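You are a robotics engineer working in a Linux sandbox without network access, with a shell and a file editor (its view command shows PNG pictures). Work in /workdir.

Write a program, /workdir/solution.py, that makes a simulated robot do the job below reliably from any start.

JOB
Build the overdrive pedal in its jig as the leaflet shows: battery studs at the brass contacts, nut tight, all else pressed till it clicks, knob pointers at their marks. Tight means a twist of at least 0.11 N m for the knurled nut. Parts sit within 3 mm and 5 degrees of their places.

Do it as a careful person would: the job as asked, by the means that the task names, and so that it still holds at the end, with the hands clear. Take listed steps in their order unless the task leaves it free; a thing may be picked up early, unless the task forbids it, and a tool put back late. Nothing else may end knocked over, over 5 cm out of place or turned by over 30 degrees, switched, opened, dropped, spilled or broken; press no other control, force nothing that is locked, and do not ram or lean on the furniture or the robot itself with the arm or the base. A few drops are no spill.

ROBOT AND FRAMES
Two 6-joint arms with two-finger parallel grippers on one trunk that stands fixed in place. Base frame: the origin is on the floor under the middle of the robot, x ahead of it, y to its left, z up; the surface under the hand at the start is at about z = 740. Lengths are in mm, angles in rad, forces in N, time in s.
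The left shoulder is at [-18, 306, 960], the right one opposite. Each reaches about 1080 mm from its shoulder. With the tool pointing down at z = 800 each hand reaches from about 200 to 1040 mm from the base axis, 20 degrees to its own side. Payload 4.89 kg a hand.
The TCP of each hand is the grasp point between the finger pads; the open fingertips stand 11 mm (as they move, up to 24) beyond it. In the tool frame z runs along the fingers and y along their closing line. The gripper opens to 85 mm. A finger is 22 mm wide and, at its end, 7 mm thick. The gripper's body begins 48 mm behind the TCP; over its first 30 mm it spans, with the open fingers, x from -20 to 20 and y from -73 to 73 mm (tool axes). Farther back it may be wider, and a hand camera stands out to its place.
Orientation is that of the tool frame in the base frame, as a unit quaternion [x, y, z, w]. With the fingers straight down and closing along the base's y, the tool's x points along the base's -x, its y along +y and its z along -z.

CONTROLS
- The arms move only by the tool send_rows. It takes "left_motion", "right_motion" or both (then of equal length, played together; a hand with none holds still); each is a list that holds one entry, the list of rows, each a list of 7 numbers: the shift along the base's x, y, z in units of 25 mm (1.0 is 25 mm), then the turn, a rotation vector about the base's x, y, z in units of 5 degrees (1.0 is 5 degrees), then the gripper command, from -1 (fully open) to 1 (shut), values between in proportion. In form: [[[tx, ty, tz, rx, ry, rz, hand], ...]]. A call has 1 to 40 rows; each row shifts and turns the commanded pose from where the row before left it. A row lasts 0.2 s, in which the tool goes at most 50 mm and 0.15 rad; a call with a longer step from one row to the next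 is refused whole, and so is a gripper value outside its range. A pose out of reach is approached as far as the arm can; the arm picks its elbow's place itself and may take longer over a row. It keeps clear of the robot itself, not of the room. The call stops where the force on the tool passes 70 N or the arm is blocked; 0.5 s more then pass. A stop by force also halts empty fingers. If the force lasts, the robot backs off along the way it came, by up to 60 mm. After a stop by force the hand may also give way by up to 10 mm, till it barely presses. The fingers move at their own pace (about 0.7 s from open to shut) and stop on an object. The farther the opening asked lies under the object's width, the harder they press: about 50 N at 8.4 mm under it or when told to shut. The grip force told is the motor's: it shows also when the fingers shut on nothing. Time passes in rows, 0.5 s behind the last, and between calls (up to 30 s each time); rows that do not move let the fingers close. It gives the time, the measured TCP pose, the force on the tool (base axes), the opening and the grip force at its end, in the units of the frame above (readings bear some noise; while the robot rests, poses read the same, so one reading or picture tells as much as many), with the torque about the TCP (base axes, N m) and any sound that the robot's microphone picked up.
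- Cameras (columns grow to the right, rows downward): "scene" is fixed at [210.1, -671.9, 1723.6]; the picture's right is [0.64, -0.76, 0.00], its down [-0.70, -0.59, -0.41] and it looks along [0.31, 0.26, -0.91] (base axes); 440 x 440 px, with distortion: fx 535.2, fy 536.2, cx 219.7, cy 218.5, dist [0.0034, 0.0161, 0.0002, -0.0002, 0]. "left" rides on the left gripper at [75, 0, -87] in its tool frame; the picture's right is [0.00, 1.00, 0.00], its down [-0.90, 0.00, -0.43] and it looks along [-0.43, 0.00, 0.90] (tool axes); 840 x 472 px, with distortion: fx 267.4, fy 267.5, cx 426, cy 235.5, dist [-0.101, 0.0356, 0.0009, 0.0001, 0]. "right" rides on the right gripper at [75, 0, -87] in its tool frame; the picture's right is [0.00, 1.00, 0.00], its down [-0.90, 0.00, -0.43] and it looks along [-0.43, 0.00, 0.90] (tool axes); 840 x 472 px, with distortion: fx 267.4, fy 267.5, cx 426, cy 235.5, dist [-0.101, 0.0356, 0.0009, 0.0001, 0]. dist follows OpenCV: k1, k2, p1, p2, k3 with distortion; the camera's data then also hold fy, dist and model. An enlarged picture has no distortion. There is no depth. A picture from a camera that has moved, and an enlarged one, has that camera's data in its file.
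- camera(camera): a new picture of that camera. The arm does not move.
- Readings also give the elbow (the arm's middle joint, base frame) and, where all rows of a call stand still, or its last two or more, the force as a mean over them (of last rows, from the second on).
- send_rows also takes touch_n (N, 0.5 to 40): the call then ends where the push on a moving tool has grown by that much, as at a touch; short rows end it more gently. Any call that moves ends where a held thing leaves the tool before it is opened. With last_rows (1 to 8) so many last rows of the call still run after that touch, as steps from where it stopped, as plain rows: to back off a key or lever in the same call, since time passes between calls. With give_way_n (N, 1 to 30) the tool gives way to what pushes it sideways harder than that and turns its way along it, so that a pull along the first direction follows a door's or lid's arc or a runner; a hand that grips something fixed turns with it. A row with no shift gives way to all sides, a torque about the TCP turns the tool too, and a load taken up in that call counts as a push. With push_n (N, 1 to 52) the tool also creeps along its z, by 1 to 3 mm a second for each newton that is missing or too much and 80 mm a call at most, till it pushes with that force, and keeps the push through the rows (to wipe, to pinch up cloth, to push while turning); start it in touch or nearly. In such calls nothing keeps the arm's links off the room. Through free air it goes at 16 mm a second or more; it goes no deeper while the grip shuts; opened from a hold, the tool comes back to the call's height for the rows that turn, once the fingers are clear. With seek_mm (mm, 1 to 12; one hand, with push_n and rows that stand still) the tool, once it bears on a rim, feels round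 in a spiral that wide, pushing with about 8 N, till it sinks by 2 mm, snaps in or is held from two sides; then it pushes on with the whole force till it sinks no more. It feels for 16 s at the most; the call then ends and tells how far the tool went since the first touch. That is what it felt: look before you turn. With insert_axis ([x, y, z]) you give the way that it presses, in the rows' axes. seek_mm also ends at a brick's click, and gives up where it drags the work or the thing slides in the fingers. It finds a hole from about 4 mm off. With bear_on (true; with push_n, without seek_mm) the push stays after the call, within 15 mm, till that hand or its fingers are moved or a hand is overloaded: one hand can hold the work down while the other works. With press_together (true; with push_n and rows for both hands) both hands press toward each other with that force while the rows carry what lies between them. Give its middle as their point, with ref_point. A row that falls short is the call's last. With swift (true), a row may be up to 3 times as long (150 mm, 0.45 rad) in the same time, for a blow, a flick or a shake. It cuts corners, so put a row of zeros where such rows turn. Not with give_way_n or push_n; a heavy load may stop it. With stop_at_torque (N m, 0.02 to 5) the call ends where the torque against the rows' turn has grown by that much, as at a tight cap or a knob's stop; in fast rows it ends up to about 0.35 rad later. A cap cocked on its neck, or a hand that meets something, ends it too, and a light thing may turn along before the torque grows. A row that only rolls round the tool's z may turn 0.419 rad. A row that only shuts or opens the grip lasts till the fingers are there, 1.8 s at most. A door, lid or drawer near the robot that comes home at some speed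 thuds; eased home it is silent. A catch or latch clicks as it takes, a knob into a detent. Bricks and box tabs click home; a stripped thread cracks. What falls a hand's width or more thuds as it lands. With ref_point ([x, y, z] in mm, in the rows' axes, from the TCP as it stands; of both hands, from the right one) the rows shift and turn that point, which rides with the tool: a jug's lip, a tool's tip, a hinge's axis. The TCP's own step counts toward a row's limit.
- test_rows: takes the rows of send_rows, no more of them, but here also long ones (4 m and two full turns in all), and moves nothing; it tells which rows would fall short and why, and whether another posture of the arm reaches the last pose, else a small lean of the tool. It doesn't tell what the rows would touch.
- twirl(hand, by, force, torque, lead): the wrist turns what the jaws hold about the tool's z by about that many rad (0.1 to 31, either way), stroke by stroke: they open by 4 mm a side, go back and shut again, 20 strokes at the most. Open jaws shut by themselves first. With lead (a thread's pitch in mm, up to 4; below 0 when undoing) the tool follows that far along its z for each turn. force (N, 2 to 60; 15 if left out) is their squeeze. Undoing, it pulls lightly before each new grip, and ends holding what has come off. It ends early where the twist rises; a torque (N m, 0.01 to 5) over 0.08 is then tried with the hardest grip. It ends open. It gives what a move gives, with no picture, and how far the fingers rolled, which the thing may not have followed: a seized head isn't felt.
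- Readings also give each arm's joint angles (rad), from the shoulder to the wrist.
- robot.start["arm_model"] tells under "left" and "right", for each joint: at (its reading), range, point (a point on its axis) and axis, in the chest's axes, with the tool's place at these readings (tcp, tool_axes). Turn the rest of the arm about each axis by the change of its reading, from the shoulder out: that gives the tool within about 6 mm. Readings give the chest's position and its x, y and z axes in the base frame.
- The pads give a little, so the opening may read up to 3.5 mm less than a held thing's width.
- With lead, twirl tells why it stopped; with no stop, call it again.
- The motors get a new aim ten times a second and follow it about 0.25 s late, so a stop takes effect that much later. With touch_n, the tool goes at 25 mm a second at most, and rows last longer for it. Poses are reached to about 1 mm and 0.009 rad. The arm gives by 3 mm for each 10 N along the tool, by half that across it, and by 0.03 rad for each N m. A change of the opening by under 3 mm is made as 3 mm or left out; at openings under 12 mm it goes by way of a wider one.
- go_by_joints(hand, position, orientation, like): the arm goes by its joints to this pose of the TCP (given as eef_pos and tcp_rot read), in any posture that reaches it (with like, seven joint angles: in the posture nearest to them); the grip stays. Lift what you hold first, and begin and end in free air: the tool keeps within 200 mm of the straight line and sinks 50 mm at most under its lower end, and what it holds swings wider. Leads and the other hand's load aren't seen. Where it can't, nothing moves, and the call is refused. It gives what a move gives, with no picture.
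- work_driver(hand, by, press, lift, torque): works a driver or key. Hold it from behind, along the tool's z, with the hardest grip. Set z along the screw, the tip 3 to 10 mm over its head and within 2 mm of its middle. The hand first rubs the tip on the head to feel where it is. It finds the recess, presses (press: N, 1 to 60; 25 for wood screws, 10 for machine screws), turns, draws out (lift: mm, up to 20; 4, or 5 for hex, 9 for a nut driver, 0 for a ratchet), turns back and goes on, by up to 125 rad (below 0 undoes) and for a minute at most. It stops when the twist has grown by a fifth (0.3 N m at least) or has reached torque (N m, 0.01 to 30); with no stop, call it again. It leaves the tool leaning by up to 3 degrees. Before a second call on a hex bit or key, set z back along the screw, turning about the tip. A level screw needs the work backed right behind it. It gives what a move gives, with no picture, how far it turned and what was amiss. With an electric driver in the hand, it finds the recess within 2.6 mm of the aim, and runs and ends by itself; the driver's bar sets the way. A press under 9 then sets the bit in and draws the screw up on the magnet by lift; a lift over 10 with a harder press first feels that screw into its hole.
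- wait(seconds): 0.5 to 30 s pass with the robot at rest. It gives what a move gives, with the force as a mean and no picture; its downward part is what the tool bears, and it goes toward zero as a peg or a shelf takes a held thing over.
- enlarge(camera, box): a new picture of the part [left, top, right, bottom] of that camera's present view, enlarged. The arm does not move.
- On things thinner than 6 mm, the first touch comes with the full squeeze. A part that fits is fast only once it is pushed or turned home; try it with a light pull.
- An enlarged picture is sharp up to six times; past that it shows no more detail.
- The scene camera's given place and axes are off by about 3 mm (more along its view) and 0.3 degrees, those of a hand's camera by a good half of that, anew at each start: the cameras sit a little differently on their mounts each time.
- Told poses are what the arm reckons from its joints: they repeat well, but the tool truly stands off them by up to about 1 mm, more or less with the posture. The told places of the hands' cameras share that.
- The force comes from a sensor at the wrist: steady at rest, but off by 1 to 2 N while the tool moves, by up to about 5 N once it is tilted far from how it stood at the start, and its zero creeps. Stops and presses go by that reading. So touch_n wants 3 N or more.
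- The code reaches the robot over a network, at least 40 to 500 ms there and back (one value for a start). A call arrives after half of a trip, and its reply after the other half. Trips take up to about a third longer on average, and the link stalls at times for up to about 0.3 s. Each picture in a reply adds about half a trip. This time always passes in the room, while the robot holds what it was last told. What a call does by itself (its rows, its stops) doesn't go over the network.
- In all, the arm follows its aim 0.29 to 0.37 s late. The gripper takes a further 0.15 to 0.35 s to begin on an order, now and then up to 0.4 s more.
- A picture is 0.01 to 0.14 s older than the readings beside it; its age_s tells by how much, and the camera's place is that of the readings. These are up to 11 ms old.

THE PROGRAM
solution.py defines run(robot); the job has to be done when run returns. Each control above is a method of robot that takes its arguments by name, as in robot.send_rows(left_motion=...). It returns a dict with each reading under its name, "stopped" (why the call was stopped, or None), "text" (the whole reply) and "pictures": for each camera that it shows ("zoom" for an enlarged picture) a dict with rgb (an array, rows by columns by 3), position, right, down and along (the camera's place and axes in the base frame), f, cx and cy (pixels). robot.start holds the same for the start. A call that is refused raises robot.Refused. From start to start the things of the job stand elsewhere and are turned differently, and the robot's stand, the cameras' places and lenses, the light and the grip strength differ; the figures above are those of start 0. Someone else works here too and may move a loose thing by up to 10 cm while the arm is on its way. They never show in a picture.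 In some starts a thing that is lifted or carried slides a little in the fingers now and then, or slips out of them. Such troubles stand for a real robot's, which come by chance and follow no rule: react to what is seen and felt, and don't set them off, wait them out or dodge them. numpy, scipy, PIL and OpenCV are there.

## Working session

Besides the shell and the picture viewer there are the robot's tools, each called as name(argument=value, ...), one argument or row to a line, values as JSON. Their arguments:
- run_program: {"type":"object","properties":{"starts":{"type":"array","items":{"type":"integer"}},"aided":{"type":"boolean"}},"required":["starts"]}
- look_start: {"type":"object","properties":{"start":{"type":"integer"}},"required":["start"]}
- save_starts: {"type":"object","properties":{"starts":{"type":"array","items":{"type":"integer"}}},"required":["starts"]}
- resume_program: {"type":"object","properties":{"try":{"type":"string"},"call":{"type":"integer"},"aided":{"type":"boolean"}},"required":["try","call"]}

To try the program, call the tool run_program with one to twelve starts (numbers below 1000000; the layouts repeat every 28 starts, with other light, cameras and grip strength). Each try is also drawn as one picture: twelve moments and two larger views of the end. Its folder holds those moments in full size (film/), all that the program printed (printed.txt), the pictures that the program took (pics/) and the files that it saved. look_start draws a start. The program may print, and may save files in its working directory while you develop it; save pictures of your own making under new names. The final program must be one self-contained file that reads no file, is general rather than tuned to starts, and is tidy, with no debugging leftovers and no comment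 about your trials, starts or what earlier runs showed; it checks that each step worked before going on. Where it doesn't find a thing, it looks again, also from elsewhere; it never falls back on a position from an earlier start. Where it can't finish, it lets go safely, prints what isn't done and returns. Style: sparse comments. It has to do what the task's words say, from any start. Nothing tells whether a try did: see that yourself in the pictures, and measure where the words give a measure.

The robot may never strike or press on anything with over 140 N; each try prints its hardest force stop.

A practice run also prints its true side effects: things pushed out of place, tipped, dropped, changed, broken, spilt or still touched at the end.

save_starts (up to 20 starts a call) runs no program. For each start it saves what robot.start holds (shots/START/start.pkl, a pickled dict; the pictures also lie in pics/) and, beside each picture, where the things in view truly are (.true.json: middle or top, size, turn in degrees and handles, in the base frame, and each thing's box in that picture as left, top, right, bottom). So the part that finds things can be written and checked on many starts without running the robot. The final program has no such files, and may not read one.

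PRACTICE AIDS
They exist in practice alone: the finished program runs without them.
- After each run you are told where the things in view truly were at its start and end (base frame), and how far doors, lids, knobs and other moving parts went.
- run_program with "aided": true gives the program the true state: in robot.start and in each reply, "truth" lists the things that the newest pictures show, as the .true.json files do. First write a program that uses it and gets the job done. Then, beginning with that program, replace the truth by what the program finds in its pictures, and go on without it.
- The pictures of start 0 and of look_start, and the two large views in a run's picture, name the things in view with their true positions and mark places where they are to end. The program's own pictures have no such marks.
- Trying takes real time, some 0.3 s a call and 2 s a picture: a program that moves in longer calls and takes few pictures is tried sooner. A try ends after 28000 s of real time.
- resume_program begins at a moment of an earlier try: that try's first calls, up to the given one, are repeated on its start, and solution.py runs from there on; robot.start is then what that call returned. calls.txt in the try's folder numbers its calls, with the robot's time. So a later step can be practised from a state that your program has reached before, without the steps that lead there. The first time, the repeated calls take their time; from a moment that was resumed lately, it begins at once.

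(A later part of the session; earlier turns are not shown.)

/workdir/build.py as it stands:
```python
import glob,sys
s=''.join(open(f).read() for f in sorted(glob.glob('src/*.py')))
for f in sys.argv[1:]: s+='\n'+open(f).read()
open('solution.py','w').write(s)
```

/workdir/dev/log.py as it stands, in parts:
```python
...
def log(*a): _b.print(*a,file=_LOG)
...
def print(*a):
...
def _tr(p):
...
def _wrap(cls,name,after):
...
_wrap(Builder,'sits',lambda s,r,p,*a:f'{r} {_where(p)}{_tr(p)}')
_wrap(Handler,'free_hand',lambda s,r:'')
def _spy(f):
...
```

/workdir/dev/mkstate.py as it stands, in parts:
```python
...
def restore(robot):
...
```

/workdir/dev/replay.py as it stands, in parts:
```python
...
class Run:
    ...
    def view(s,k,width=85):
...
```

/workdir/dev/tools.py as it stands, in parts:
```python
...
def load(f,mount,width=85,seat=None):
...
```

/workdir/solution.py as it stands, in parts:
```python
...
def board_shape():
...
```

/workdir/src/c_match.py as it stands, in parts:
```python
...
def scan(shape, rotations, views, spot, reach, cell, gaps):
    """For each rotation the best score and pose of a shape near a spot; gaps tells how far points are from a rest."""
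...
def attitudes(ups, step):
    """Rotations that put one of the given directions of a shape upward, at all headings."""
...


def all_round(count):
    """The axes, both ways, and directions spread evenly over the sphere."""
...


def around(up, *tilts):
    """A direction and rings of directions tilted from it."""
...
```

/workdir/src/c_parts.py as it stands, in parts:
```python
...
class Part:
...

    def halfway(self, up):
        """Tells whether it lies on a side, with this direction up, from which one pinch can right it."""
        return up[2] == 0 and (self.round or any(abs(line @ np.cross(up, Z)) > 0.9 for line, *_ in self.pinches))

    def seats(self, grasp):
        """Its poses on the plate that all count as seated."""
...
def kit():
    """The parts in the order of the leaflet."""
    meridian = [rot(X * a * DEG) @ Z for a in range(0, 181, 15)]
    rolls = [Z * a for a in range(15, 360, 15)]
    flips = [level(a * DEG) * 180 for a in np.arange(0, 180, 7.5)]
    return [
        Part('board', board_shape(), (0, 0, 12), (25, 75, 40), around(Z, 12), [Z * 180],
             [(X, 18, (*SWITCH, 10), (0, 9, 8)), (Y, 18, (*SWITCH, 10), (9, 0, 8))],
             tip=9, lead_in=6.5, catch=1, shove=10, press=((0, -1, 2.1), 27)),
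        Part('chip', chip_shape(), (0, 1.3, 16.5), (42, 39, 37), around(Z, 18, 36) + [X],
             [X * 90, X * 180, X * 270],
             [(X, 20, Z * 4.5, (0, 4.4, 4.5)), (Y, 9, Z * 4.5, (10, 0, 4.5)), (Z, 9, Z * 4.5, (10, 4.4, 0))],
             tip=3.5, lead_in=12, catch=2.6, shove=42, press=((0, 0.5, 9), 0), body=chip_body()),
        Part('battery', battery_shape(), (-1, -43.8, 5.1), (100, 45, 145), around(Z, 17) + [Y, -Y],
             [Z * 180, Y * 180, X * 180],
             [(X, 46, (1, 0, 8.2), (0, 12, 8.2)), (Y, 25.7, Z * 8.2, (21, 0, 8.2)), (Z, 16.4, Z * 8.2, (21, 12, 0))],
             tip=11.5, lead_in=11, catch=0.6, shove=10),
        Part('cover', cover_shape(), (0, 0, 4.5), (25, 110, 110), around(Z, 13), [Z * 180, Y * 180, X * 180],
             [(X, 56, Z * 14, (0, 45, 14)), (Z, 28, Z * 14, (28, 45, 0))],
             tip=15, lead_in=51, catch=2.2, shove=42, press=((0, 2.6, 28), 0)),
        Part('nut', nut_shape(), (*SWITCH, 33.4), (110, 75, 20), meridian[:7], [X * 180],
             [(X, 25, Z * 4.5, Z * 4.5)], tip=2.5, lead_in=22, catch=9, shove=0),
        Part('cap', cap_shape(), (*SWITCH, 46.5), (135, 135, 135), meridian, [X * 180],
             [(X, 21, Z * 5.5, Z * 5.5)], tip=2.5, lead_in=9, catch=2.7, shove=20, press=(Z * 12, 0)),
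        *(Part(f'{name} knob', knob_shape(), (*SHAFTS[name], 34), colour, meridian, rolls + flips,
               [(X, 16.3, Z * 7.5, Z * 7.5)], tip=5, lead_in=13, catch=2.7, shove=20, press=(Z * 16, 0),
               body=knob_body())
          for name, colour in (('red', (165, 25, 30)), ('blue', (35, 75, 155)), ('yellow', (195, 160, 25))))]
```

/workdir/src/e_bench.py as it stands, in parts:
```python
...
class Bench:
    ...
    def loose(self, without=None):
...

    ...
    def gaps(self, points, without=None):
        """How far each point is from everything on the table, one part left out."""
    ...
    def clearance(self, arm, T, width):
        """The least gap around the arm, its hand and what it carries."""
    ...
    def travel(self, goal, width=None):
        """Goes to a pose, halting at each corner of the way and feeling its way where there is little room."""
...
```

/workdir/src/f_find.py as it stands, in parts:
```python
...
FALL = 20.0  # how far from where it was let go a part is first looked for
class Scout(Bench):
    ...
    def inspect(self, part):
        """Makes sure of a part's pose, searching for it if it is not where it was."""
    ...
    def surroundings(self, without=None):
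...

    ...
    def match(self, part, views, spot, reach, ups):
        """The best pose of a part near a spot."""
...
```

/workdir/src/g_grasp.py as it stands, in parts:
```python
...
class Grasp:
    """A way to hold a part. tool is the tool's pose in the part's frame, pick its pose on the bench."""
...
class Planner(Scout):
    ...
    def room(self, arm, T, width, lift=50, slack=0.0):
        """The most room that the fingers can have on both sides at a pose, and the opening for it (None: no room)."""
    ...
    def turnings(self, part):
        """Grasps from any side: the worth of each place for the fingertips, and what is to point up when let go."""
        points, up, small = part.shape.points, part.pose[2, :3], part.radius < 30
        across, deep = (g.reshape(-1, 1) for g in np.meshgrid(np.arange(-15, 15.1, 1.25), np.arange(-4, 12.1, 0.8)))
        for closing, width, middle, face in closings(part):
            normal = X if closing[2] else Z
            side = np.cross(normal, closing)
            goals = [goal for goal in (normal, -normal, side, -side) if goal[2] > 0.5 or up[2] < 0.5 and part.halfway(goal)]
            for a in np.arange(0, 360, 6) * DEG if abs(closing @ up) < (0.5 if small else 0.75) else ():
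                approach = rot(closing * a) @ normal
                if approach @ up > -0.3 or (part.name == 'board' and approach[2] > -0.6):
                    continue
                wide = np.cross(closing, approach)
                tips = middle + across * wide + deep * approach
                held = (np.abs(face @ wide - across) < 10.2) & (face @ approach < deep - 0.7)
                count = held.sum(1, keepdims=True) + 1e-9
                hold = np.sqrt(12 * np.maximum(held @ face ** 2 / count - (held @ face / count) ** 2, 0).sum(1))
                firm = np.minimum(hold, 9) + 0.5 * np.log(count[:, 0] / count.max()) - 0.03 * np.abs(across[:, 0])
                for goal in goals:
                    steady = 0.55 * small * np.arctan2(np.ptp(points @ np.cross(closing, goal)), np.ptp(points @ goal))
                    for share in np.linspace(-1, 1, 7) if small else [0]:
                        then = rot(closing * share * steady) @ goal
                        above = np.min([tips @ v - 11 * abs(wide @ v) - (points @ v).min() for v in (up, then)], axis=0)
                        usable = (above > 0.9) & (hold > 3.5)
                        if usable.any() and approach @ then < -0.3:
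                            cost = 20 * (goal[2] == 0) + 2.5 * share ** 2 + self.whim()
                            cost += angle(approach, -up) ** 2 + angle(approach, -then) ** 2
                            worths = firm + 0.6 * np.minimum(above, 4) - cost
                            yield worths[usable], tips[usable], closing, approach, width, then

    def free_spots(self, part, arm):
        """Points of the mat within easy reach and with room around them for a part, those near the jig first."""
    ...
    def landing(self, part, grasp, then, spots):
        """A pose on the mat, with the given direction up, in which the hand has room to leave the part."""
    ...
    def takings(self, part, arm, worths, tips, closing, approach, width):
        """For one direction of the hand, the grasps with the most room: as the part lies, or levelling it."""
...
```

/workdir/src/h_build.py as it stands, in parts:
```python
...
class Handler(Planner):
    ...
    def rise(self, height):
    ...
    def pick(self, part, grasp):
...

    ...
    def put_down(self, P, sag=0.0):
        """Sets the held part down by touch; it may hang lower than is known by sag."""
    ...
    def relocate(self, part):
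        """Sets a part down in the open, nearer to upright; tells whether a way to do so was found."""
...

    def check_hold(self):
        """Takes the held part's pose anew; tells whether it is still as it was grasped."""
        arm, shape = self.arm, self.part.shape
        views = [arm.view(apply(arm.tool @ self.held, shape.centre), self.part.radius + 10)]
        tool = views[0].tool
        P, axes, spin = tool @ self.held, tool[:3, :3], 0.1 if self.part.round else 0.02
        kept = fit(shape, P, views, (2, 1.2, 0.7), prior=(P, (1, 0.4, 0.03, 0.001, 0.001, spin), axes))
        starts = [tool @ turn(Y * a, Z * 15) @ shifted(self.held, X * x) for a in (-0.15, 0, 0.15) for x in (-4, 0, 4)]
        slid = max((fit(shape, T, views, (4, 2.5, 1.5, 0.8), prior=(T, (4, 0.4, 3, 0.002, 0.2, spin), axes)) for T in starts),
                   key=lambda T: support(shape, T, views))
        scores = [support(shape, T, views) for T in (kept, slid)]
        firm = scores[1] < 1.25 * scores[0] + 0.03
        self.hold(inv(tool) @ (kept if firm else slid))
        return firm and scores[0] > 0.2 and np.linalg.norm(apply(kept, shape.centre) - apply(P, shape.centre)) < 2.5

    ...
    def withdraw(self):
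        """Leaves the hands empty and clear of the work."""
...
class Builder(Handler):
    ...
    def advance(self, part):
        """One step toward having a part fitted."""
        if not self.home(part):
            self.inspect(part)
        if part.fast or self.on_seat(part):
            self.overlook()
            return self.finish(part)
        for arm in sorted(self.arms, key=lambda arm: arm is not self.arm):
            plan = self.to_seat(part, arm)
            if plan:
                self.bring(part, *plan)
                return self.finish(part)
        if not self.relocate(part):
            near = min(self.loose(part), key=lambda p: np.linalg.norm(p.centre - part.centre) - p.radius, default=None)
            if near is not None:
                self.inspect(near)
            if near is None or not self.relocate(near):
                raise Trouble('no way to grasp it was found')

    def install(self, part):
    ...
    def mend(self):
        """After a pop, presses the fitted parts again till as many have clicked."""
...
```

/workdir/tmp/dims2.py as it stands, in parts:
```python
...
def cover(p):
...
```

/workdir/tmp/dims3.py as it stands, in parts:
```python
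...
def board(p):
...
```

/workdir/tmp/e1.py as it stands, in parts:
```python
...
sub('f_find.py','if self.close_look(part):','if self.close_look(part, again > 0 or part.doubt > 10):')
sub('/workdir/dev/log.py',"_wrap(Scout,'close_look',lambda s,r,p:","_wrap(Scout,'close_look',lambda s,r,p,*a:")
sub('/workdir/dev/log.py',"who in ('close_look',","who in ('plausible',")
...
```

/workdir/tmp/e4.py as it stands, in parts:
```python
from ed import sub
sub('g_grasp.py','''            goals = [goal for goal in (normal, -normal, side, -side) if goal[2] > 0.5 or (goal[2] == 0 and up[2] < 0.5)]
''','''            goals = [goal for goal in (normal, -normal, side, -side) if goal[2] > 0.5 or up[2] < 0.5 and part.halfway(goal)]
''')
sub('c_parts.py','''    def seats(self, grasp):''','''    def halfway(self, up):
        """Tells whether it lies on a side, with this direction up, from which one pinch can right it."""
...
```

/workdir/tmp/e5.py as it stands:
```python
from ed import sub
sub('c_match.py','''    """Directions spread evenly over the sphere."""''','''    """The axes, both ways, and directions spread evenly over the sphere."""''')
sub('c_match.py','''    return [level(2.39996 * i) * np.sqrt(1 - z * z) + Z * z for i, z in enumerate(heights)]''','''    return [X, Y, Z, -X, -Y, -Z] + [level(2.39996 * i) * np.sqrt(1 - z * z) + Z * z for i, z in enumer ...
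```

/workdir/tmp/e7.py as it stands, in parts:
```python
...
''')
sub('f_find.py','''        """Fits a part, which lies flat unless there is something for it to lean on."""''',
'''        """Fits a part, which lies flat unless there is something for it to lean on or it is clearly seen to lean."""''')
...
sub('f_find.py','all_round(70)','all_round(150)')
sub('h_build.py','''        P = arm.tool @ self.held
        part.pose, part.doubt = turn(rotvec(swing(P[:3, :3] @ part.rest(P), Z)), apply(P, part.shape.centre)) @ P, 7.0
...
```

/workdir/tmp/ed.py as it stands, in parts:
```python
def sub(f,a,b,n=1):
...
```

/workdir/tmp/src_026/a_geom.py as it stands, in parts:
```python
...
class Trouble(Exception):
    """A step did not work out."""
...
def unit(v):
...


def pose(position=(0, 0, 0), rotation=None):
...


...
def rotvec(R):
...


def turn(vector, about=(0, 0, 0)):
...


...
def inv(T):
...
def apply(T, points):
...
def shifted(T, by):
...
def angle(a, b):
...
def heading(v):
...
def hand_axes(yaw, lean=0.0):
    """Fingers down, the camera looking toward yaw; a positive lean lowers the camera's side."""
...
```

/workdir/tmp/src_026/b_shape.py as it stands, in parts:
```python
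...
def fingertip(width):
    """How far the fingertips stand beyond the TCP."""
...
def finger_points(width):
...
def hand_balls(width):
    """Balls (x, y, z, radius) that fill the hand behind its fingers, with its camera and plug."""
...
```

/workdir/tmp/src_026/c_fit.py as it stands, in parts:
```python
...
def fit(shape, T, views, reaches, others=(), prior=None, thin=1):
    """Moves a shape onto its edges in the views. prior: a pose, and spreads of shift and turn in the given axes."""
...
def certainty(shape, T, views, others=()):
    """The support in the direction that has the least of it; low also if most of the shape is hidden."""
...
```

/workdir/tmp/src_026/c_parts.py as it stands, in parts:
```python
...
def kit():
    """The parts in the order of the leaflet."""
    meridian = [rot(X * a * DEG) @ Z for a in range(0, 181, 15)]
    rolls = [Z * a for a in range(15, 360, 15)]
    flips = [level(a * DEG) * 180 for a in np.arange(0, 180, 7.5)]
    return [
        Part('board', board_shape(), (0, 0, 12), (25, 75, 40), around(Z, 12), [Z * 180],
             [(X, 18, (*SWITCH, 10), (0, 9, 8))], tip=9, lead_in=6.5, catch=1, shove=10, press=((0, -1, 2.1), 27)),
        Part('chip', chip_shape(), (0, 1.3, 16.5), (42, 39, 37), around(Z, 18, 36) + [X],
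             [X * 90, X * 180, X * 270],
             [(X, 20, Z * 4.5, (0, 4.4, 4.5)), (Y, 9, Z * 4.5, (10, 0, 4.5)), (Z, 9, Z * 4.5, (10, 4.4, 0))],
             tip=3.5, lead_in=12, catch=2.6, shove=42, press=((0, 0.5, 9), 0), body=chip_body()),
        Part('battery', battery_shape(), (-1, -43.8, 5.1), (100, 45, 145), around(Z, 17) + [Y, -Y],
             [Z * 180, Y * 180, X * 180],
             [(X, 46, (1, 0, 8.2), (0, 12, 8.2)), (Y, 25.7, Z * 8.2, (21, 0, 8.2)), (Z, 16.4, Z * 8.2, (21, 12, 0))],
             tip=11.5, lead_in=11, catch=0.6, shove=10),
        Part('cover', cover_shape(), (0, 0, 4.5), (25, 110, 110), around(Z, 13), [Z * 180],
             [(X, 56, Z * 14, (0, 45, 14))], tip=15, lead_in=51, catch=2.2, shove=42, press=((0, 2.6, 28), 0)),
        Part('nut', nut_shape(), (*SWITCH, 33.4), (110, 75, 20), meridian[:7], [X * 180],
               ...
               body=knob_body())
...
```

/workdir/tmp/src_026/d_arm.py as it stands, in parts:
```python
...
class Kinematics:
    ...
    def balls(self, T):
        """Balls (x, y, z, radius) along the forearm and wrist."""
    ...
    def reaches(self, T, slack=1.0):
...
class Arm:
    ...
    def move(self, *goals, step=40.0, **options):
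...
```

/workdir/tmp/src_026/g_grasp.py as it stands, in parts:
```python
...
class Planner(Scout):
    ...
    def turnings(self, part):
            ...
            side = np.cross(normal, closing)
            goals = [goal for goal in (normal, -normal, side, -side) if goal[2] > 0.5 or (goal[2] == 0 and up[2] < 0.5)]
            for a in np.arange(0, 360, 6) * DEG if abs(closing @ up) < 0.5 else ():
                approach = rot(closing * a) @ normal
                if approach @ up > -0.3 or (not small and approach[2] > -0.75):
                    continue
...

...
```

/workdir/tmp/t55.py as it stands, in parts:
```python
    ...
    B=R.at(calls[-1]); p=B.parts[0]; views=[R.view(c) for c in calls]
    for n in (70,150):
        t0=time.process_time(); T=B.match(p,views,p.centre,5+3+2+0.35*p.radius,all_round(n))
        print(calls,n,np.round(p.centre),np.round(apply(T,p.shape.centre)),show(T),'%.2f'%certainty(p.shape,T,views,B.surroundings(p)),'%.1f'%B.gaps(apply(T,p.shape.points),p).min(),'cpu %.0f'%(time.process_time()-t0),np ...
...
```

```bash
cd /workdir; export OMP_NUM_THREADS=1; cat > tmp/t56.py <<'EOF'
from dev.replay import *
import pickle
R=Run('027',199)
B=R.at(79); p=B.parts[0]; views=[R.view(c) for c in (77,79)]
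K=B.match(p,views,p.centre,27,all_round(150)); pickle.dump(K,open('tmp/K.pkl','wb'))
for calls in ((77,79),(107,109),(125,127)):
    B=R.at(calls[-1]); p=B.parts[0]; views=[R.view(c) for c in calls]
    found=sorted(scan(p.body,attitudes(all_round(150),p.yaw_step),views,p.centre,27,p.cell,B.heights),key=lambda f:-f[0])
    d=[np.degrees(np.linalg.norm(rotvec(T@inv(K)))) for _,T in found]
    print(calls,'top',[round(f[0]) for f in found[:5]],[(i,round(found[i][0]),round(d[i]),round(np.linalg.norm(apply(found[i][1],p.shape.centre)-apply(K,p.shape.centre)))) for i in range(len(d)) if d[i]<15][:5])
    print('   exact',[round(s) for s,T in scan(p.body,[K[:3,:3]],views,p.centre,27,p.cell,B.heights)], certainty(p.shape,fit(p.shape,K,views,(2,1.2)),views,B.surroundings(p)))
B=R.at(79); p.pose,p.doubt=K,0
for arm in B.arms:
    for worths,tips,closing,approach,width,then in sorted(B.turnings(p),key=lambda t:-t[0].max()):
        for score,g,slack in B.takings(p,arm,worths,tips,closing,approach,width):
            T=g.pick; hand=hand_balls(width)
            print(arm.side,'%.1f %.1f'%(worths.max(),score),closing,np.round(approach,2),then,'lean %.0f'%np.degrees(angle(T[:3,2],-Z)),arm.kin.reaches(T),'hand %.0f'%(B.gaps(apply(T,hand[:,:3]))-hand[:,3]).min(),B.room(arm,T,width))
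EOF
./py tmp/t56.py 2>&1 | cut -c1-200 | head -50
```

```text
(77, 79) top [54, 47, 45, 45, 42] [(8, 38, 5, 5), (12, 38, 14, 9), (20, 33, 14, 9), (56, 24, 7, 10), (69, 23, 13, 8)]
   exact [101] 0.40882516827827386
(107, 109) top [20, 15, 14, 14, 14] [(16, 9, 5, 14), (37, 5, 14, 5), (55, 4, 14, 11), (208, -2, 13, 15), (403, -6, 7, 3)]
   exact [83] 0.31915194539837477
(125, 127) top [25, 20, 20, 20, 19] [(114, 1, 5, 9), (194, -4, 14, 10), (313, -8, 7, 14), (446, -11, 13, 12), (777, -16, 14, 39)]
   exact [70] 0.35866939095608896
right 8.8 7.2 [0. 1. 0.] [-0.74  0.   -0.67] [0. 0. 1.] lean 68 True hand -18 (0.0, None)
right 8.8 6.1 [0. 1. 0.] [-0.74  0.   -0.67] [0. 0. 1.] lean 68 True hand -18 (0.0, None)
right 8.8 7.2 [-0. -1. -0.] [-0.74  0.   -0.67] [0. 0. 1.] lean 68 True hand 0 (0.0, None)
right 8.8 6.1 [-0. -1. -0.] [-0.74  0.   -0.67] [0. 0. 1.] lean 68 True hand -1 (0.0, None)
right -10.6 -12.0 [0. 1. 0.] [-0.74  0.   -0.67] [1. 0. 0.] lean 68 True hand -19 (0.0, None)
right -10.6 -13.5 [0. 1. 0.] [-0.74  0.   -0.67] [1. 0. 0.] lean 68 True hand -17 (0.0, None)
right -10.6 -12.0 [-0. -1. -0.] [-0.74  0.   -0.67] [1. 0. 0.] lean 68 True hand -1 (0.0, None)
right -10.6 -13.5 [-0. -1. -0.] [-0.74  0.   -0.67] [1. 0. 0.] lean 68 True hand 2 (0.0, None)
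left 8.8 7.2 [0. 1. 0.] [-0.74  0.   -0.67] [0. 0. 1.] lean 68 True hand -18 (0.0, None)
left 8.8 6.1 [0. 1. 0.] [-0.74  0.   -0.67] [0. 0. 1.] lean 68 True hand -18 (0.0, None)
left 8.8 7.2 [-0. -1. -0.] [-0.74  0.   -0.67] [0. 0. 1.] lean 68 True hand 0 (0.0, None)
left 8.8 6.1 [-0. -1. -0.] [-0.74  0.   -0.67] [0. 0. 1.] lean 68 True hand -1 (0.0, None)
left -10.6 -12.0 [0. 1. 0.] [-0.74  0.   -0.67] [1. 0. 0.] lean 68 True hand -19 (0.0, None)
left -10.6 -13.5 [0. 1. 0.] [-0.74  0.   -0.67] [1. 0. 0.] lean 68 True hand -17 (0.0, None)
left -10.6 -12.0 [-0. -1. -0.] [-0.74  0.   -0.67] [1. 0. 0.] lean 68 True hand -1 (0.0, None)
left -10.6 -13.5 [-0. -1. -0.] [-0.74  0.   -0.67] [1. 0. 0.] lean 68 True hand 2 (0.0, None)
```

```bash
cd /workdir; export OMP_NUM_THREADS=1; cat > tmp/t57.py <<'EOF'
from solution import *
from scipy.spatial import ConvexHull
s=board_shape(); h=ConvexHull(s.points)
P=s.points[h.simplices]; A=np.linalg.norm(np.cross(P[:,1]-P[:,0],P[:,2]-P[:,0]),axis=1)/2
for i in np.argsort(-A)[:22]: print(np.round(-h.equations[i,:3],2),round(A[i]))
EOF
./py tmp/t57.py
```

```text
[0. 0. 1.] 1757
[0. 0. 1.] 1752
[-0.89  0.13 -0.44] 1458
[ 0.89  0.13 -0.44] 1437
[ 0.   -0.14 -0.99] 995
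[-1.    0.   -0.02] 584
[ 1.   -0.   -0.02] 584
[ 0.96  0.06 -0.29] 579
[-0.96  0.06 -0.29] 579
[ 0.   -1.   -0.07] 325
[-0.   -0.96 -0.29] 270
[-0.   -0.96 -0.29] 269
[ 0.   -1.   -0.07] 242
[ 0.    0.98 -0.2 ] 189
[ 0.35  0.89 -0.28] 121
[-0.  1. -0.] 119
[-0.  1. -0.] 112
[-0.36  0.89 -0.29] 112
[0.03 1.   0.  ] 84
[-0.03  1.    0.  ] 84
[-1. -0. -0.] 82
[-1. -0. -0.] 82
```

```bash
cd /workdir; export OMP_NUM_THREADS=1; cat > tmp/e8.py <<'EOF'
from ed import sub
sub('c_parts.py','''    flips = [''','''    on_edge = [unit((side * 0.89, 0.13, -0.44)) for side in (-1, 1)]
    flips = [''')
sub('c_parts.py','around(Z, 12), [Z * 180],','around(Z, 12) + on_edge, [Z * 180],')
sub('f_find.py','all_round(150)','all_round(120)')
sub('g_grasp.py','0.55 * small * np.arctan2','0.55 * np.arctan2')
sub('g_grasp.py','np.linspace(-1, 1, 7) if small else [0]:','np.linspace(-1, 1, 7):')
sub('g_grasp.py',"approach[2] > -0.6)","approach[2] > -0.35)")
EOF
cd tmp && python3 e8.py && cd .. && python3 build.py; sed -i 's/for n in (70,150)/for n in (1,)/; s/all_round(n))/p.ups)/' tmp/t55.py; ./py tmp/t55.py;  ./py tmp/t51.py; (./py tmp/t20.py 9 12 18 > tmp/o1.txt 2>&1 &  ./py tmp/t20.py 26 27 2 > tmp/o2.txt 2>&1; wait); cat tmp/o1.txt tmp/o2.txt | grep -oE "^[0-9]+|(boar|cove) [^|]*"
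```

```text
(77, 79) 1 [ 527. -359.  768.] [ 519. -348.  768.] [ 509.73 -370.6   775.62] yaw 119.36 tilt 115.88 0.41 -0.3 cpu 2 [ 0.89  0.12 -0.44]
(107, 109) 1 [ 523. -368.  760.] [ 519. -348.  768.] [ 509.24 -370.58  775.88] yaw 118.34 tilt 115.98 0.31 -0.5 cpu 2 [ 0.89  0.11 -0.44]
(125, 127) 1 [ 526. -365.  766.] [ 527. -400.  757.] [ 540.89 -413.88  773.65] yaw -88.66 tilt 139.18 0.09 -5.3 cpu 1 [-0.65 -0.03 -0.76]
right -inf None 3.4572986200000004
left -inf None 3.245859083000001
142.528
(54, 56) [825. -76. 778.] [ 831. -114.  768.] [ 818.81 -133.73  779.94] yaw 150.00 tilt 150.71 0.12 -16.0 cpu 7
(72, 74) [779. -29. 788.] [792. -57. 783.] [794.67 -78.64 769.89] yaw -46.46 tilt 52.59 0.40 0.1 cpu 7
[0.79396165 0.02227172 0.60755976]
right 10.12781591887706 ('[ 15.25 -17.5   31.41] yaw 180.00 tilt 150.00', np.float64(22.61001727132075), '[577.28  18.96 754.17] yaw -44.80 tilt 8.59') 0.21469870299999982
left 10.12781591887706 ('[ 15.25 -17.5   31.41] yaw 180.00 tilt 150.00', np.float64(22.61001727132075), '[577.28  18.96 754.17] yaw -44.80 tilt 8.59') 0.1894746540000014
9
boar rM(tilt 15>0 w11.1 lean 4>12 o10.5)rS(o10.5) 1.3s 
12
cove rM(tilt 17>0 w7.6 lean 0>0 o19.3)rS(o10.5) 7.5s 
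18
boar rS(o8.5) 0.3s 
26
boar rM(tilt 12>0 w9.5 lean 36>24 o10.5)rS(o10.5) 6.4s 
27
boar rS(o8.5) 0.3s 
2
```

```bash
cd /workdir; export OMP_NUM_THREADS=1; cat > tmp/t56.py <<'EOF'
from dev.replay import *
import pickle
R=Run('027',199); K=pickle.load(open('tmp/K.pkl','rb'))
B=R.at(79); p=B.parts[0]; p.pose,p.doubt=K,0
for arm in B.arms[:1]:
    spots=B.free_spots(p,arm)
    for worths,tips,closing,approach,width,then in sorted(B.turnings(p),key=lambda t:-t[0].max()):
        if worths.max()<0 or closing[1]>0: continue
        for score,g,slack in list(B.takings(p,arm,worths,tips,closing,approach,width))[:1]:
            T=g.pick; hand=hand_balls(width); bl=arm.kin.balls(T)
            print('%.1f %.1f'%(worths.max(),score),np.round(approach,2),np.round(then,2),'tip',np.round(apply(g.tool,Z*23.5)),'lean %.0f'%np.degrees(angle(T[:3,2],-Z)),arm.kin.reaches(T),'hand %.0f'%(B.gaps(apply(T,hand[:,:3]))-hand[:,3]).min(),'arm %.0f'%(B.gaps(bl[:,:3])-bl[:,3]).min(),'fing %.1f'%B.gaps(apply(T,finger_points(24.5))).min(),B.room(arm,T,width),B.landing(p,g,then,spots) is not None)
EOF
./py tmp/t56.py 2>&1 | cut -c1-200 | head -30
```

```text
9.1 7.7 [-0.87  0.   -0.5 ] [0.15 0.   0.99] tip [ -1. -18.   9.] lean 56 True hand 9 arm 85 fing -2.5 (0.0, None) True
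9.1 7.7 [-0.81  0.   -0.59] [0.15 0.   0.99] tip [  0. -18.   9.] lean 62 True hand 7 arm 67 fing -2.1 (0.0, None) True
9.0 7.7 [-0.91  0.   -0.41] [0.15 0.   0.99] tip [  0. -18.  20.] lean 50 True hand 6 arm 97 fing 2.5 (0.0, None) True
9.0 7.7 [-0.74  0.   -0.67] [0.15 0.   0.99] tip [ -2. -18.   8.] lean 68 True hand -1 arm 45 fing -1.8 (0.0, None) True
8.8 7.4 [-0.87  0.   -0.5 ] [0. 0. 1.] tip [ -0. -18.  19.] lean 56 True hand 10 arm 82 fing 1.9 (0.0, None) False
8.8 7.2 [-0.74  0.   -0.67] [0. 0. 1.] tip [  4. -18.  12.] lean 68 True hand 0 arm 49 fing 0.6 (0.0, None) True
8.8 7.2 [-0.81  0.   -0.59] [0. 0. 1.] tip [ -0. -18.  18.] lean 62 True hand 9 arm 63 fing 1.5 (0.0, None) True
8.7 7.6 [-0.91  0.   -0.41] [0. 0. 1.] tip [  0. -18.  20.] lean 50 True hand 6 arm 97 fing 2.5 (0.0, None) False
8.7 7.3 [-0.87  0.   -0.5 ] [0.3  0.   0.96] tip [ -1. -18.   9.] lean 56 True hand 9 arm 85 fing -2.5 (0.0, None) True
8.7 7.1 [-0.91  0.   -0.41] [0.3  0.   0.96] tip [  0. -18.  20.] lean 50 True hand 6 arm 97 fing 2.5 (0.0, None) True
8.6 7.2 [-0.81  0.   -0.59] [0.3  0.   0.96] tip [ -0. -18.   8.] lean 62 True hand 7 arm 67 fing -1.7 (0.0, None) True
8.5 7.1 [-0.74  0.   -0.67] [0.3  0.   0.96] tip [ -2. -18.   8.] lean 68 True hand -1 arm 45 fing -1.8 (0.0, None) True
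8.5 6.9 [-0.74  0.   -0.67] [-0.15  0.    0.99] tip [  4. -18.  12.] lean 68 True hand 0 arm 49 fing 0.6 (0.0, None) True
8.4 6.6 [-0.81  0.   -0.59] [-0.15  0.    0.99] tip [ -0. -18.  18.] lean 62 True hand 9 arm 63 fing 1.5 (0.0, None) False
8.4 6.8 [-0.87  0.   -0.5 ] [-0.15  0.    0.99] tip [ -0. -18.  19.] lean 56 True hand 10 arm 82 fing 1.9 (0.0, None) False
7.6 6.0 [-0.91  0.   -0.41] [0.43 0.   0.9 ] tip [  0. -18.  20.] lean 50 True hand 6 arm 97 fing 2.5 (0.0, None) True
7.5 6.1 [-0.87  0.   -0.5 ] [0.43 0.   0.9 ] tip [ -1. -18.   9.] lean 56 True hand 9 arm 85 fing -2.5 (0.0, None) True
7.5 6.1 [-0.74  0.   -0.67] [-0.3   0.    0.96] tip [ -2. -18.   8.] lean 68 True hand -1 arm 45 fing -1.8 (0.0, None) False
7.5 6.1 [-0.81  0.   -0.59] [-0.3   0.    0.96] tip [ -0. -18.   8.] lean 62 True hand 7 arm 67 fing -1.7 (0.0, None) False
7.5 6.0 [-0.81  0.   -0.59] [0.43 0.   0.9 ] tip [ -0. -18.   8.] lean 62 True hand 7 arm 67 fing -1.7 (0.0, None) True
7.3 5.8 [-0.74  0.   -0.67] [0.43 0.   0.9 ] tip [ -2. -18.   8.] lean 68 True hand -1 arm 45 fing -1.8 (0.0, None) True
```

```bash
cd /workdir; export OMP_NUM_THREADS=1; cat > tmp/e9.py <<'EOF'
from ed import sub
sub('g_grasp.py','0.55 * np.arctan2','0.55 * np.arctan2')
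sub('g_grasp.py','for share in np.linspace(-1, 1, 7):','for share in np.linspace(-1, 1, 7) if small else [0]:')
sub('g_grasp.py',"approach[2] > -0.35)","approach[2] > -0.75)")
sub('g_grasp.py',"if goal[2] > 0.5 or up[2] < 0.5 and part.halfway(goal)]","if goal[2] > 0.5 or (goal[2] == 0 and up[2] < 0.5)]")
sub('c_parts.py','''    def halfway(self, up):
        """Tells whether it lies on a side, with this direction up, from which one pinch can right it."""
        return up[2] == 0 and (self.round or any(abs(line @ np.cross(up, Z)) > 0.9 for line, *_ in self.pinches))

''','')
sub('c_parts.py','''[(X, 56, Z * 14, (0, 45, 14)), (Z, 28, Z * 14, (28, 45, 0))],
             tip=15,''','''[(X, 56, Z * 14, (0, 45, 14))], tip=15,''')
sub('h_build.py','''    def check_hold(self):''','''    def topple(self, part):
        """Tips a part that stands on its long edge back onto its base, with the fingers shut."""
        way = unit(part.pose[:3, 2] * (-1, -1, 0))
        points = apply(part.pose, part.shape.points)
        top = points[points[:, 2] > points[:, 2].max() - 8]
        tip = top.mean(0) + way * (((top - top.mean(0)) @ way).min() - 16) - Z * 4
        poses = [pose(tip + Z * fingertip(0), hand_axes(heading(way) + side * np.pi / 2)) for side in (1, -1)]
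        T = max(poses, key=lambda T: self.clearance(self.arm, T, 0))
        self.travel(shifted(T, Z * 60), 0)
        self.travel(T)
        part.pose, part.doubt = shifted(part.pose, way * 35), FALL
        self.arm.move(shifted(T, way * 55), step=3, touch_n=5)
        self.rise(60)

    def check_hold(self):''')
sub('h_build.py','''        if not self.relocate(part):
            near = min(self.loose(part), key=lambda p: np.linalg.norm(p.centre - part.centre) - p.radius, default=None)
            if near is not None:
                self.inspect(near)
            if near is None or not self.relocate(near):
                raise Trouble('no way to grasp it was found')
''','''        if self.relocate(part):
            return
        if part.radius > 40 and abs(part.pose[2, 0]) > 0.85:
            return self.topple(part)
        near = min(self.loose(part), key=lambda p: np.linalg.norm(p.centre - part.centre) - p.radius, default=None)
        if near is not None:
            self.inspect(near)
        if near is None or not self.relocate(near):
            raise Trouble('no way to grasp it was found')
''')
sub('/workdir/dev/log.py',"_wrap(Handler,'free_hand'","_wrap(Handler,'topple',lambda s,r,p:_tr(p))\n_wrap(Handler,'free_hand'")
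EOF
cd tmp && python3 e9.py && cd .. ; cat dev/mkres.py dev/mkstate.py dev/e5.py; ls shots | tr '\n' ' '; grep -n -B3 -A6 INJECTED runs/027_start199/log.txt | cut -c1-160; sed -n 28,36p runs/027_start199/calls.txt | cut -c1-120
```

```text
# usage: ./py dev/mkres.py START -> writes dev/_res.py with the start data that a resumed try lacks
import sys,pickle,numpy as np
s=pickle.load(open(f'/workdir/shots/{sys.argv[1]}/start.pkl','rb'))
def pl(o):
    if isinstance(o,dict): return {k:pl(v) for k,v in o.items() if k!='rgb'}
    if isinstance(o,(list,tuple,np.ndarray)): return [pl(v) for v in o]
    if isinstance(o,np.generic): return o.item()
    return o
d={k:pl(s[k]) for k in ('arm_model','pictures','chest position','chest axes')}
open('/workdir/dev/_res.py','w').write('RES='+repr(d)+'''
def patch(robot):
    print('start keys',[k for k in robot.start])
    for k,v in RES.items():
        if k=='pictures' or k not in robot.start: robot.start[k]=v
    for c in ('left','right'): robot.start['pictures'][c]['rgb']=np.zeros((472,840,3),np.uint8)

def extra(r):
    return ' | '.join(l for l in r['text'].split('\\n') if not l.startswith(('left','right_','chest','t:','right joints')))+f" [t {r['t']} F {r['right_wrist_force']} M {r['right_moment']} w {r['right_grip_width']} ff {r['right_finger_force']}]"
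''')
print(list(s.keys()))
# usage: ./py dev/mkstate.py RUN START CALL -> dev/_st.py with restore(robot) giving a Builder in the state of that picture call
import sys,pickle,numpy as np
run,start,call=sys.argv[1:4]
S=pickle.load(open(f'/workdir/runs/{run}_start{start}/states.pkl','rb'))[int(call)]
def pl(o):
    if isinstance(o,dict): return {k:pl(v) for k,v in o.items()}
    if isinstance(o,(list,tuple,np.ndarray)): return [pl(v) for v in o]
    return o.item() if isinstance(o,np.generic) else o
open('/workdir/dev/_st.py','w').write('ST='+repr(pl(S))+'''
def restore(robot):
    patch(robot); B=Builder(robot); A=lambda v:None if v is None else np.array(v)
    B.jig,B.plate,B.leaflet=A(ST['jig']),A(ST['plate']),A(ST['leaflet'])
    B.arm=arm=next(a for a in B.arms if a.side==ST['side']); arm.mount,arm.told_mount,arm.calibrated=A(ST['mount']),A(ST['told']),True
    arm.grip=float(np.clip(1-arm.width/42.5,-1,1))
    for p,(T,d,f) in zip(B.parts,ST['parts']):
        p.pose,p.doubt=A(T),d
        if f: p.fast=True; B.mark(p,True)
    return B
''')

MAXT,MAXS=12,900
def tell(B,p,tag):
    B.arm.view(B.plate[:3,3],80); log('**',tag,p.name,_tr(p),'cover',_tr(B.parts[3]))
def _run(robot):
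    B=restore(robot); cap=B.parts[5]; cap.fast=True; cap.pose=B.plate@cap.seat
    tell(B,cap,'before'); B.grip_seated(cap,[0]); a=B.arm; T=a.aim
    for k in (1.5,3):
        a.move(shifted(T,Z*k),step=1); tell(B,cap,f'pulled {k}')
    a.move(T,step=1); B.let_go(30); tell(B,cap,'after')
    B.install(cap)
    errs={'yellow knob':150}; bring=B.bring
    def bad(part,grasp,seat):
        e=errs.pop(part.name,0)
        if e:
            part.pose=part.pose@turn(Z*e*DEG); grasp,seat=B.to_seat(part,B.arm); B.check_hold=lambda:True
        return bring(part,grasp,seat)
    B.bring=bad
    drops={'red knob':(5,-25),'blue knob':(-4,3)}; lu=B.line_up
    def dropping(part,seat):
        g=lu(part,seat); d=drops.pop(part.name,None)
        if d:
            a.move(shifted(a.aim,B.plate[:3,:3]@(*d,22))); a.set_width(30); a.set_width(0); raise Trouble('injected drop')
        return g
    B.line_up=dropping
    for p in B.parts[6:]:
        B.install(p); B.mend()
    B.recheck(); B.withdraw()
0 1 10 11 12 13 14 15 16 17 18 19 2 20 21 22 23 24 25 26 27 3 4 5 6 7 77 8 9 71-   #39 t73.8 r send_rows 1  [498.2, -355.5, 855.1] lean 0 q6 -0.16 F [-0.2, 0.2, 0.0] M -0.02 w 17.9 
72-   #40 t75.4 r send_rows 3  [498.9, -420.6, 829.0] lean 0 q6 -0.30 F [0.2, 0.1, 0.2] M -0.00 w 25.6 
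73-   #41 t77.2 r send_rows 1  [498.8, -420.5, 828.9] lean 0 q6 -0.30 F [-0.2, 0.4, 0.2] M -0.01 w 0.0 
74:## INJECTED board 1 4
75-!! board: injected drop
76-> free_hand
77-   #42 t78.4 r send_rows 1  [498.8, -420.5, 828.9] lean 0 q6 -0.30 F [0.0, 0.0, 0.0] M -0.01 w 0.0 
78-   #43 t80.0 r send_rows 1  [498.8, -420.5, 828.9] lean 0 q6 -0.30 F [-0.3, 0.2, 0.2] M -0.00 w 26.9 
79-   #44 t82.8 r send_rows 9 {'touch_n': 12} [498.5, -420.0, 873.7] lean 0 q6 -0.30 F [-0.6, 0.0, 0.7] M -0.01 w 26.9 
80-< free_hand cpu 0.0 
28 58.0 s send_rows
29 59.4 s send_rows
30 59.7 s enlarge
31 62.7 s send_rows
32 63.9 s send_rows
33 65.7 s send_rows
34 67.5 s send_rows
35 69.2 s send_rows
36 71.3 s send_rows
```

save_starts(
  starts=[199],
)

```text
shots/199: start.pkl, pics/000_scene.true.json, pics/000_right.true.json, pics/000_left.true.json
```

```bash
cd /workdir; export OMP_NUM_THREADS=1; python3 build.py; ./py dev/mkres.py 199 >/dev/null; grep -E "#4[5-8] " runs/027_start199/log.txt | cut -c1-80; ./py dev/mkstate.py 027 199 47; cat > dev/e6.py <<'EOF'

MAXT,MAXS=12,1000
def _run(robot):
    B=restore(robot); board,cover=B.parts[0],B.parts[3]; board.doubt=FALL
    B.install(board); B.mend()
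    B.inspect(cover); arm=B.arm
    if not B.relocate(cover): log('no relocation')
    B.inspect(cover)
    for s,c in itertools.product((1,-1),(X,-X)):
        g=Grasp(arm,c,unit((0,-s,-1)),np.array([0,0,12.]),56,cover.pose); g.opening=B.room(arm,g.pick,56)[1]
        P=g.opening and B.landing(cover,g,s*Y,B.free_spots(cover,arm))
        if P is not None and g.opening: break
    B.pick(cover,g); B.put_down(P); B.inspect(cover)
    cover.pose=cover.pose@turn(Y*np.pi,cover.shape.centre); B.relocate(cover)
    cover.doubt=FALL; log('** now upside down')
    B.install(cover); B.withdraw()
EOF
python3 build.py dev/log.py dev/_res.py dev/_st.py dev/e6.py; python3 -c "import solution"
```

```text
   #45 t85.0 r send_rows 6  [425.9, -422.8, 1079.0] lean 10 q6 -0.43 F [0.1, -0.
   #46 t85.0 r enlarge  {'camera': 'right', 'box': [503, 0, 754, 251]}
   #47 t85.0 r enlarge  {'camera': 'right', 'box': [499, 156, 663, 320]}
   #48 t85.0 r enlarge  {'camera': 'right', 'box': [319, 8, 530, 219]}
```

resume_program(
  try="027_start199",
  call=47,
  aided=true,
)

```text
start 199: the program crashed; ended at 758 s after 322 calls; force stops 0; side effects: none; picture: runs/029_start199/film.png
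truly, at the start (base frame, mm): block battery middle [509.0, -133.0, 759.0], turned 28.0 degrees; circuit board middle [362.0, -219.0, 770.0], turned -97.0 degrees; amplifier chip middle [574.0, -512.0, 755.0], turned 23.0 degrees; pedal cover middle [384.0, -445.0, 765.0], turned -17.0 degrees; knurled nut middle [392.0, -565.0, 755.0], turned -70.0 degrees; foot switch cap middle [476.0, -765.0, 746.0], turned -87.0 degrees; red knob middle [468.0, -606.0, 759.0], turned 123.0 degrees; yellow knob middle [469.0, -703.0, 759.0], turned 35.0 degrees; blue knob middle [524.0, -558.0, 759.0], turned -140.0 degrees; pedal base plate middle [516.0, -421.0, 760.0], turned -90.0 degrees; pedal kit board middle [496.0, -421.0, 749.0], turned -90.0 degrees; yellow kids t-shirt middle [712.0, 27.0, 767.0], its own corners (two of the hem, then the upper outer ends) [[643.0, 43.0, 741.0], [778.0, 137.0, 747.0], [788.0, 1.0, 742.0], [710.0, 14.0, 741.0]], the middle of its top edge [774.0, -1.0, 746.0], 20% lying open; pedal leaflet middle [791.0, -548.0, 873.0], turned -103.0 degrees
truly, at the end (base frame, mm): block battery middle [509.0, -133.0, 759.0], turned 28.0 degrees; circuit board middle [500.0, -322.0, 768.0], turned 154.0 degrees; amplifier chip middle [574.0, -512.0, 755.0], turned 23.0 degrees; pedal cover middle [384.0, -445.0, 765.0], turned -17.0 degrees; knurled nut middle [392.0, -565.0, 755.0], turned -70.0 degrees; foot switch cap middle [476.0, -765.0, 746.0], turned -87.0 degrees; red knob middle [468.0, -606.0, 759.0], turned 123.0 degrees; yellow knob middle [469.0, -703.0, 759.0], turned 35.0 degrees; blue knob middle [524.0, -558.0, 759.0], turned -140.0 degrees; pedal base plate middle [516.0, -421.0, 760.0], turned -90.0 degrees; pedal kit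 board middle [496.0, -421.0, 749.0], turned -90.0 degrees; pedal leaflet middle [791.0, -548.0, 873.0], turned -103.0 degrees; yellow kids t-shirt middle [712.0, 27.0, 767.0], its own corners (two of the hem, then the upper outer ends) [[643.0, 43.0, 741.0], [778.0, 137.0, 747.0], [788.0, 1.0, 742.0], [710.0, 14.0, 741.0]], the middle of its top edge [774.0, -1.0, 746.0], 20% lying open
0 start keys ['stopped', 'text', 't', 'left_eef_pos', 'left_tcp_rot', 'left_wrist_f
Traceback (most recent call last):
  File "solution.py", line 2077, in run
    try: _run(robot)
         ~~~~^^^^^^^
  File "solution.py", line 2161, in _run
    B.install(board); B.mend()
    ~~~~~~~~~^^^^^^^
  File "solution.py", line 2018, in install
    raise Trouble(f'the {part.name} could not be fitted')
<run_path>.Trouble: the board could not be fitted
```

```bash
cd /workdir; grep -E "< close_look|< topple|< to_mat|!!|< put|> topple|      board" runs/029_start199/log.txt | cut -c1-190 | head -50; grep -A9 "> topple" runs/029_start199/log.txt | head -40 | cut -c1-190
```

```text
!! start keys ['stopped', 'text', 't', 'left_eef_pos', 'left_tcp_rot', 'left_wrist_force', 'left_moment', 'left_grip_width', 'left_finger_force', 'left_joint angles', 'left_elbow', 'right_ee
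      board [523.1, -363.7, 768.1] yaw 84.9 tilt 113.8 TRUE [520.0, -348.0, 768.0] yaw 120.0 tilt 116
< close_look cpu 1.9 True [519.5, -347.3, 768.0] yaw 120.0 tilt 115.7 TRUE [520.0, -348.0, 768.0] yaw 120.0 tilt 116
< to_mat cpu 0.1 -inf None -> None
< to_mat cpu 0.0 -inf None -> None
> topple board
< topple cpu 0.1  TRUE [520.0, -345.0, 768.0] yaw 122.0 tilt 116
      board [518.4, -369.1, 780.5] yaw 115.0 tilt 115.1 TRUE [520.0, -345.0, 768.0] yaw 122.0 tilt 116
< close_look cpu 1.9 True [518.6, -345.2, 768.2] yaw 122.5 tilt 115.7 TRUE [520.0, -345.0, 768.0] yaw 122.0 tilt 116
< to_mat cpu 0.1 -inf None -> None
< to_mat cpu 0.0 -inf None -> None
> topple board
< topple cpu 0.2  TRUE [519.0, -343.0, 768.0] yaw 125.0 tilt 116
      board [517.1, -341.9, 774.1] yaw -93.6 tilt 90.0 TRUE [519.0, -343.0, 768.0] yaw 125.0 tilt 116
< close_look cpu 2.1 True [518.0, -342.7, 768.0] yaw 124.8 tilt 115.8 TRUE [519.0, -343.0, 768.0] yaw 125.0 tilt 116
< to_mat cpu 0.1 -inf None -> None
< to_mat cpu 0.0 -inf None -> None
> topple board
< topple cpu 0.2  TRUE [518.0, -341.0, 768.0] yaw 128.0 tilt 116
      board [523.1, -337.3, 777.2] yaw -89.6 tilt 117.0 TRUE [518.0, -341.0, 768.0] yaw 128.0 tilt 116
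< close_look cpu 2.1 True [516.7, -340.7, 768.3] yaw 128.2 tilt 115.7 TRUE [518.0, -341.0, 768.0] yaw 128.0 tilt 116
< to_mat cpu 0.1 -inf None -> None
< to_mat cpu 0.0 -inf None -> None
> topple board
< topple cpu 0.2  TRUE [516.0, -339.0, 768.0] yaw 130.0 tilt 116
      board [526.1, -339.0, 764.5] yaw -96.4 tilt 116.4 TRUE [516.0, -339.0, 768.0] yaw 130.0 tilt 116
< close_look cpu 2.1 True [515.4, -338.4, 768.3] yaw 131.1 tilt 115.6 TRUE [516.0, -339.0, 768.0] yaw 130.0 tilt 116
< to_mat cpu 0.1 -inf None -> None
< to_mat cpu 0.0 -inf None -> None
> topple board
< topple cpu 0.1  TRUE [515.0, -337.0, 768.0] yaw 133.0 tilt 116
      board [523.4, -336.4, 766.3] yaw -90.4 tilt 117.3 TRUE [515.0, -337.0, 768.0] yaw 133.0 tilt 116
< close_look cpu 1.7 True [514.1, -336.3, 767.9] yaw 133.3 tilt 115.7 TRUE [515.0, -337.0, 768.0] yaw 133.0 tilt 116
< to_mat cpu 0.1 -inf None -> None
< to_mat cpu 0.0 -inf None -> None
> topple board
< topple cpu 0.1  TRUE [514.0, -334.0, 768.0] yaw 136.0 tilt 116
      board [514.3, -332.9, 774.0] yaw 33.6 tilt 90.0 TRUE [514.0, -334.0, 768.0] yaw 136.0 tilt 116
< close_look cpu 2.0 True [513.0, -334.0, 768.0] yaw 135.5 tilt 115.8 TRUE [514.0, -334.0, 768.0] yaw 136.0 tilt 116
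< to_mat cpu 0.1 -inf None -> None
< to_mat cpu 0.0 -inf None -> None
> topple board
< topple cpu 0.1  TRUE [512.0, -332.0, 768.0] yaw 138.0 tilt 116
      board [510.3, -331.7, 773.9] yaw -155.3 tilt 90.0 TRUE [512.0, -332.0, 768.0] yaw 138.0 tilt 116
< close_look cpu 2.3 True [511.3, -332.2, 768.0] yaw 137.7 tilt 115.8 TRUE [512.0, -332.0, 768.0] yaw 138.0 tilt 116
< to_mat cpu 0.1 -inf None -> None
< to_mat cpu 0.0 -inf None -> None
> topple board
< topple cpu 0.1  TRUE [511.0, -330.0, 768.0] yaw 141.0 tilt 116
      board [509.8, -330.1, 768.5] yaw -38.1 tilt 115.2 TRUE [511.0, -330.0, 768.0] yaw 141.0 tilt 116
> topple board
   #19 t119.2 r send_rows 3  [528.1, -334.9, 877.7] lean 0 q6 -0.31 F [0.2, 0.2, 0.0] M -0.01 w 0.0 
   #20 t120.6 r send_rows 2  [528.5, -334.7, 843.9] lean 0 q6 -0.31 F [-0.2, -0.2, 0.0] M 0.00 w 0.0 
   #21 t122.7 r send_rows 6 {'touch_n': 10} [528.4, -334.4, 818.9] lean 0 q6 -0.31 F [-0.9, -0.3, 0.9] M -0.01 w 0.0 
   #22 t127.6 r send_rows 19 {'touch_n': 5} [539.5, -387.6, 818.8] lean 0 q6 -0.42 F [-0.4, -0.2, 1.0] M -0.01 w 0.0 
   #23 t131.0 r send_rows 12 {'touch_n': 12} [539.8, -387.6, 878.6] lean 0 q6 -0.42 F [-0.9, -0.3, 0.6] M -0.02 w 0.0 
< topple cpu 0.1  TRUE [520.0, -345.0, 768.0] yaw 122.0 tilt 116
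   #24 t133.4 r send_rows 7  [425.6, -263.1, 1079.4] lean 10 q6 0.06 F [-0.7, -0.6, 0.3] M -0.02 w 85.1 
   #25 t133.4 r enlarge  {'camera': 'right', 'box': [413, 6, 633, 226]}
   #26 t133.4 r enlarge  {'camera': 'right', 'box': [425, 165, 574, 314]}
--
> topple board
   #42 t168.7 r send_rows 3  [526.0, -332.1, 878.5] lean 0 q6 -0.35 F [0.4, -0.4, 0.4] M -0.03 w 0.0 
   #43 t170.1 r send_rows 2  [526.2, -332.1, 844.9] lean 0 q6 -0.35 F [-0.9, 0.2, 0.8] M 0.00 w 0.0 
   #44 t172.3 r send_rows 6 {'touch_n': 10} [526.7, -332.2, 818.8] lean 0 q6 -0.35 F [-0.8, -0.7, 1.2] M 0.01 w 0.0 
   #45 t177.1 r send_rows 19 {'touch_n': 5} [540.1, -385.3, 818.4] lean 0 q6 -0.46 F [0.0, 0.2, 0.2] M -0.02 w 0.0 
   #46 t180.4 r send_rows 12 {'touch_n': 12} [540.2, -385.0, 878.3] lean 0 q6 -0.46 F [-0.5, -0.3, 0.2] M -0.00 w 0.0 
< topple cpu 0.2  TRUE [519.0, -343.0, 768.0] yaw 125.0 tilt 116
   #47 t182.8 r send_rows 7  [425.1, -263.8, 1079.0] lean 10 q6 0.07 F [-0.2, -0.3, 0.3] M -0.00 w 85.1 
   #48 t182.8 r enlarge  {'camera': 'right', 'box': [414, 4, 635, 225]}
   #49 t182.8 r enlarge  {'camera': 'right', 'box': [426, 164, 576, 314]}
--
> topple board
   #65 t218.2 r send_rows 4  [524.1, -330.2, 877.8] lean 0 q6 -0.40 F [-0.6, 0.1, 0.9] M -0.01 w 0.0 
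   #66 t219.6 r send_rows 2  [524.5, -329.8, 844.1] lean 0 q6 -0.39 F [-0.4, -0.3, 0.5] M -0.00 w 0.0 
   #67 t221.8 r send_rows 6 {'touch_n': 10} [524.8, -329.7, 818.0] lean 0 q6 -0.39 F [-0.4, 0.6, 0.9] M -0.02 w 0.0 
   #68 t226.6 r send_rows 19 {'touch_n': 5} [540.0, -382.2, 817.7] lean 0 q6 -0.50 F [-0.7, 0.1, 0.9] M 0.01 w 0.0 
   #69 t230.0 r send_rows 12 {'touch_n': 12} [540.0, -382.2, 877.8] lean 0 q6 -0.50 F [-0.6, 0.2, 0.0] M -0.00 w 0.0 
< topple cpu 0.2  TRUE [518.0, -341.0, 768.0] yaw 128.0 tilt 116
   #70 t232.3 r send_rows 7  [425.1, -264.0, 1078.5] lean 10 q6 0.07 F [-0.3, -0.4, 1.1] M -0.00 w 85.1 
   #71 t232.3 r enlarge  {'camera': 'right', 'box': [413, 4, 634, 225]}
   #72 t232.3 r enlarge  {'camera': 'right', 'box': [426, 164, 576, 314]}
--
> topple board
   #88 t264.5 r send_rows 4  [523.5, -326.7, 878.3] lean 0 q6 -0.44 F [-0.1, 0.3, 0.5] M -0.01 w 0.0 
   #89 t266.0 r send_rows 2  [523.7, -326.6, 844.6] lean 0 q6 -0.43 F [-0.9, -0.2, 1.1] M -0.02 w 0.0 
   #90 t268.1 r send_rows 6 {'touch_n': 10} [524.0, -326.9, 818.3] lean 0 q6 -0.43 F [-0.2, -0.2, 0.6] M 0.00 w 0.0 
   #91 t272.9 r send_rows 19 {'touch_n': 5} [541.0, -378.4, 818.1] lean 0 q6 -0.53 F [-0.7, 0.2, 1.0] M -0.02 w 0.0 
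   #92 t276.3 r send_rows 12 {'touch_n': 12} [540.7, -378.2, 877.8] lean 0 q6 -0.53 F [-0.3, 0.2, 0.5] M -0.01 w 0.0 
< topple cpu 0.2  TRUE [516.0, -339.0, 768.0] yaw 130.0 tilt 116
```

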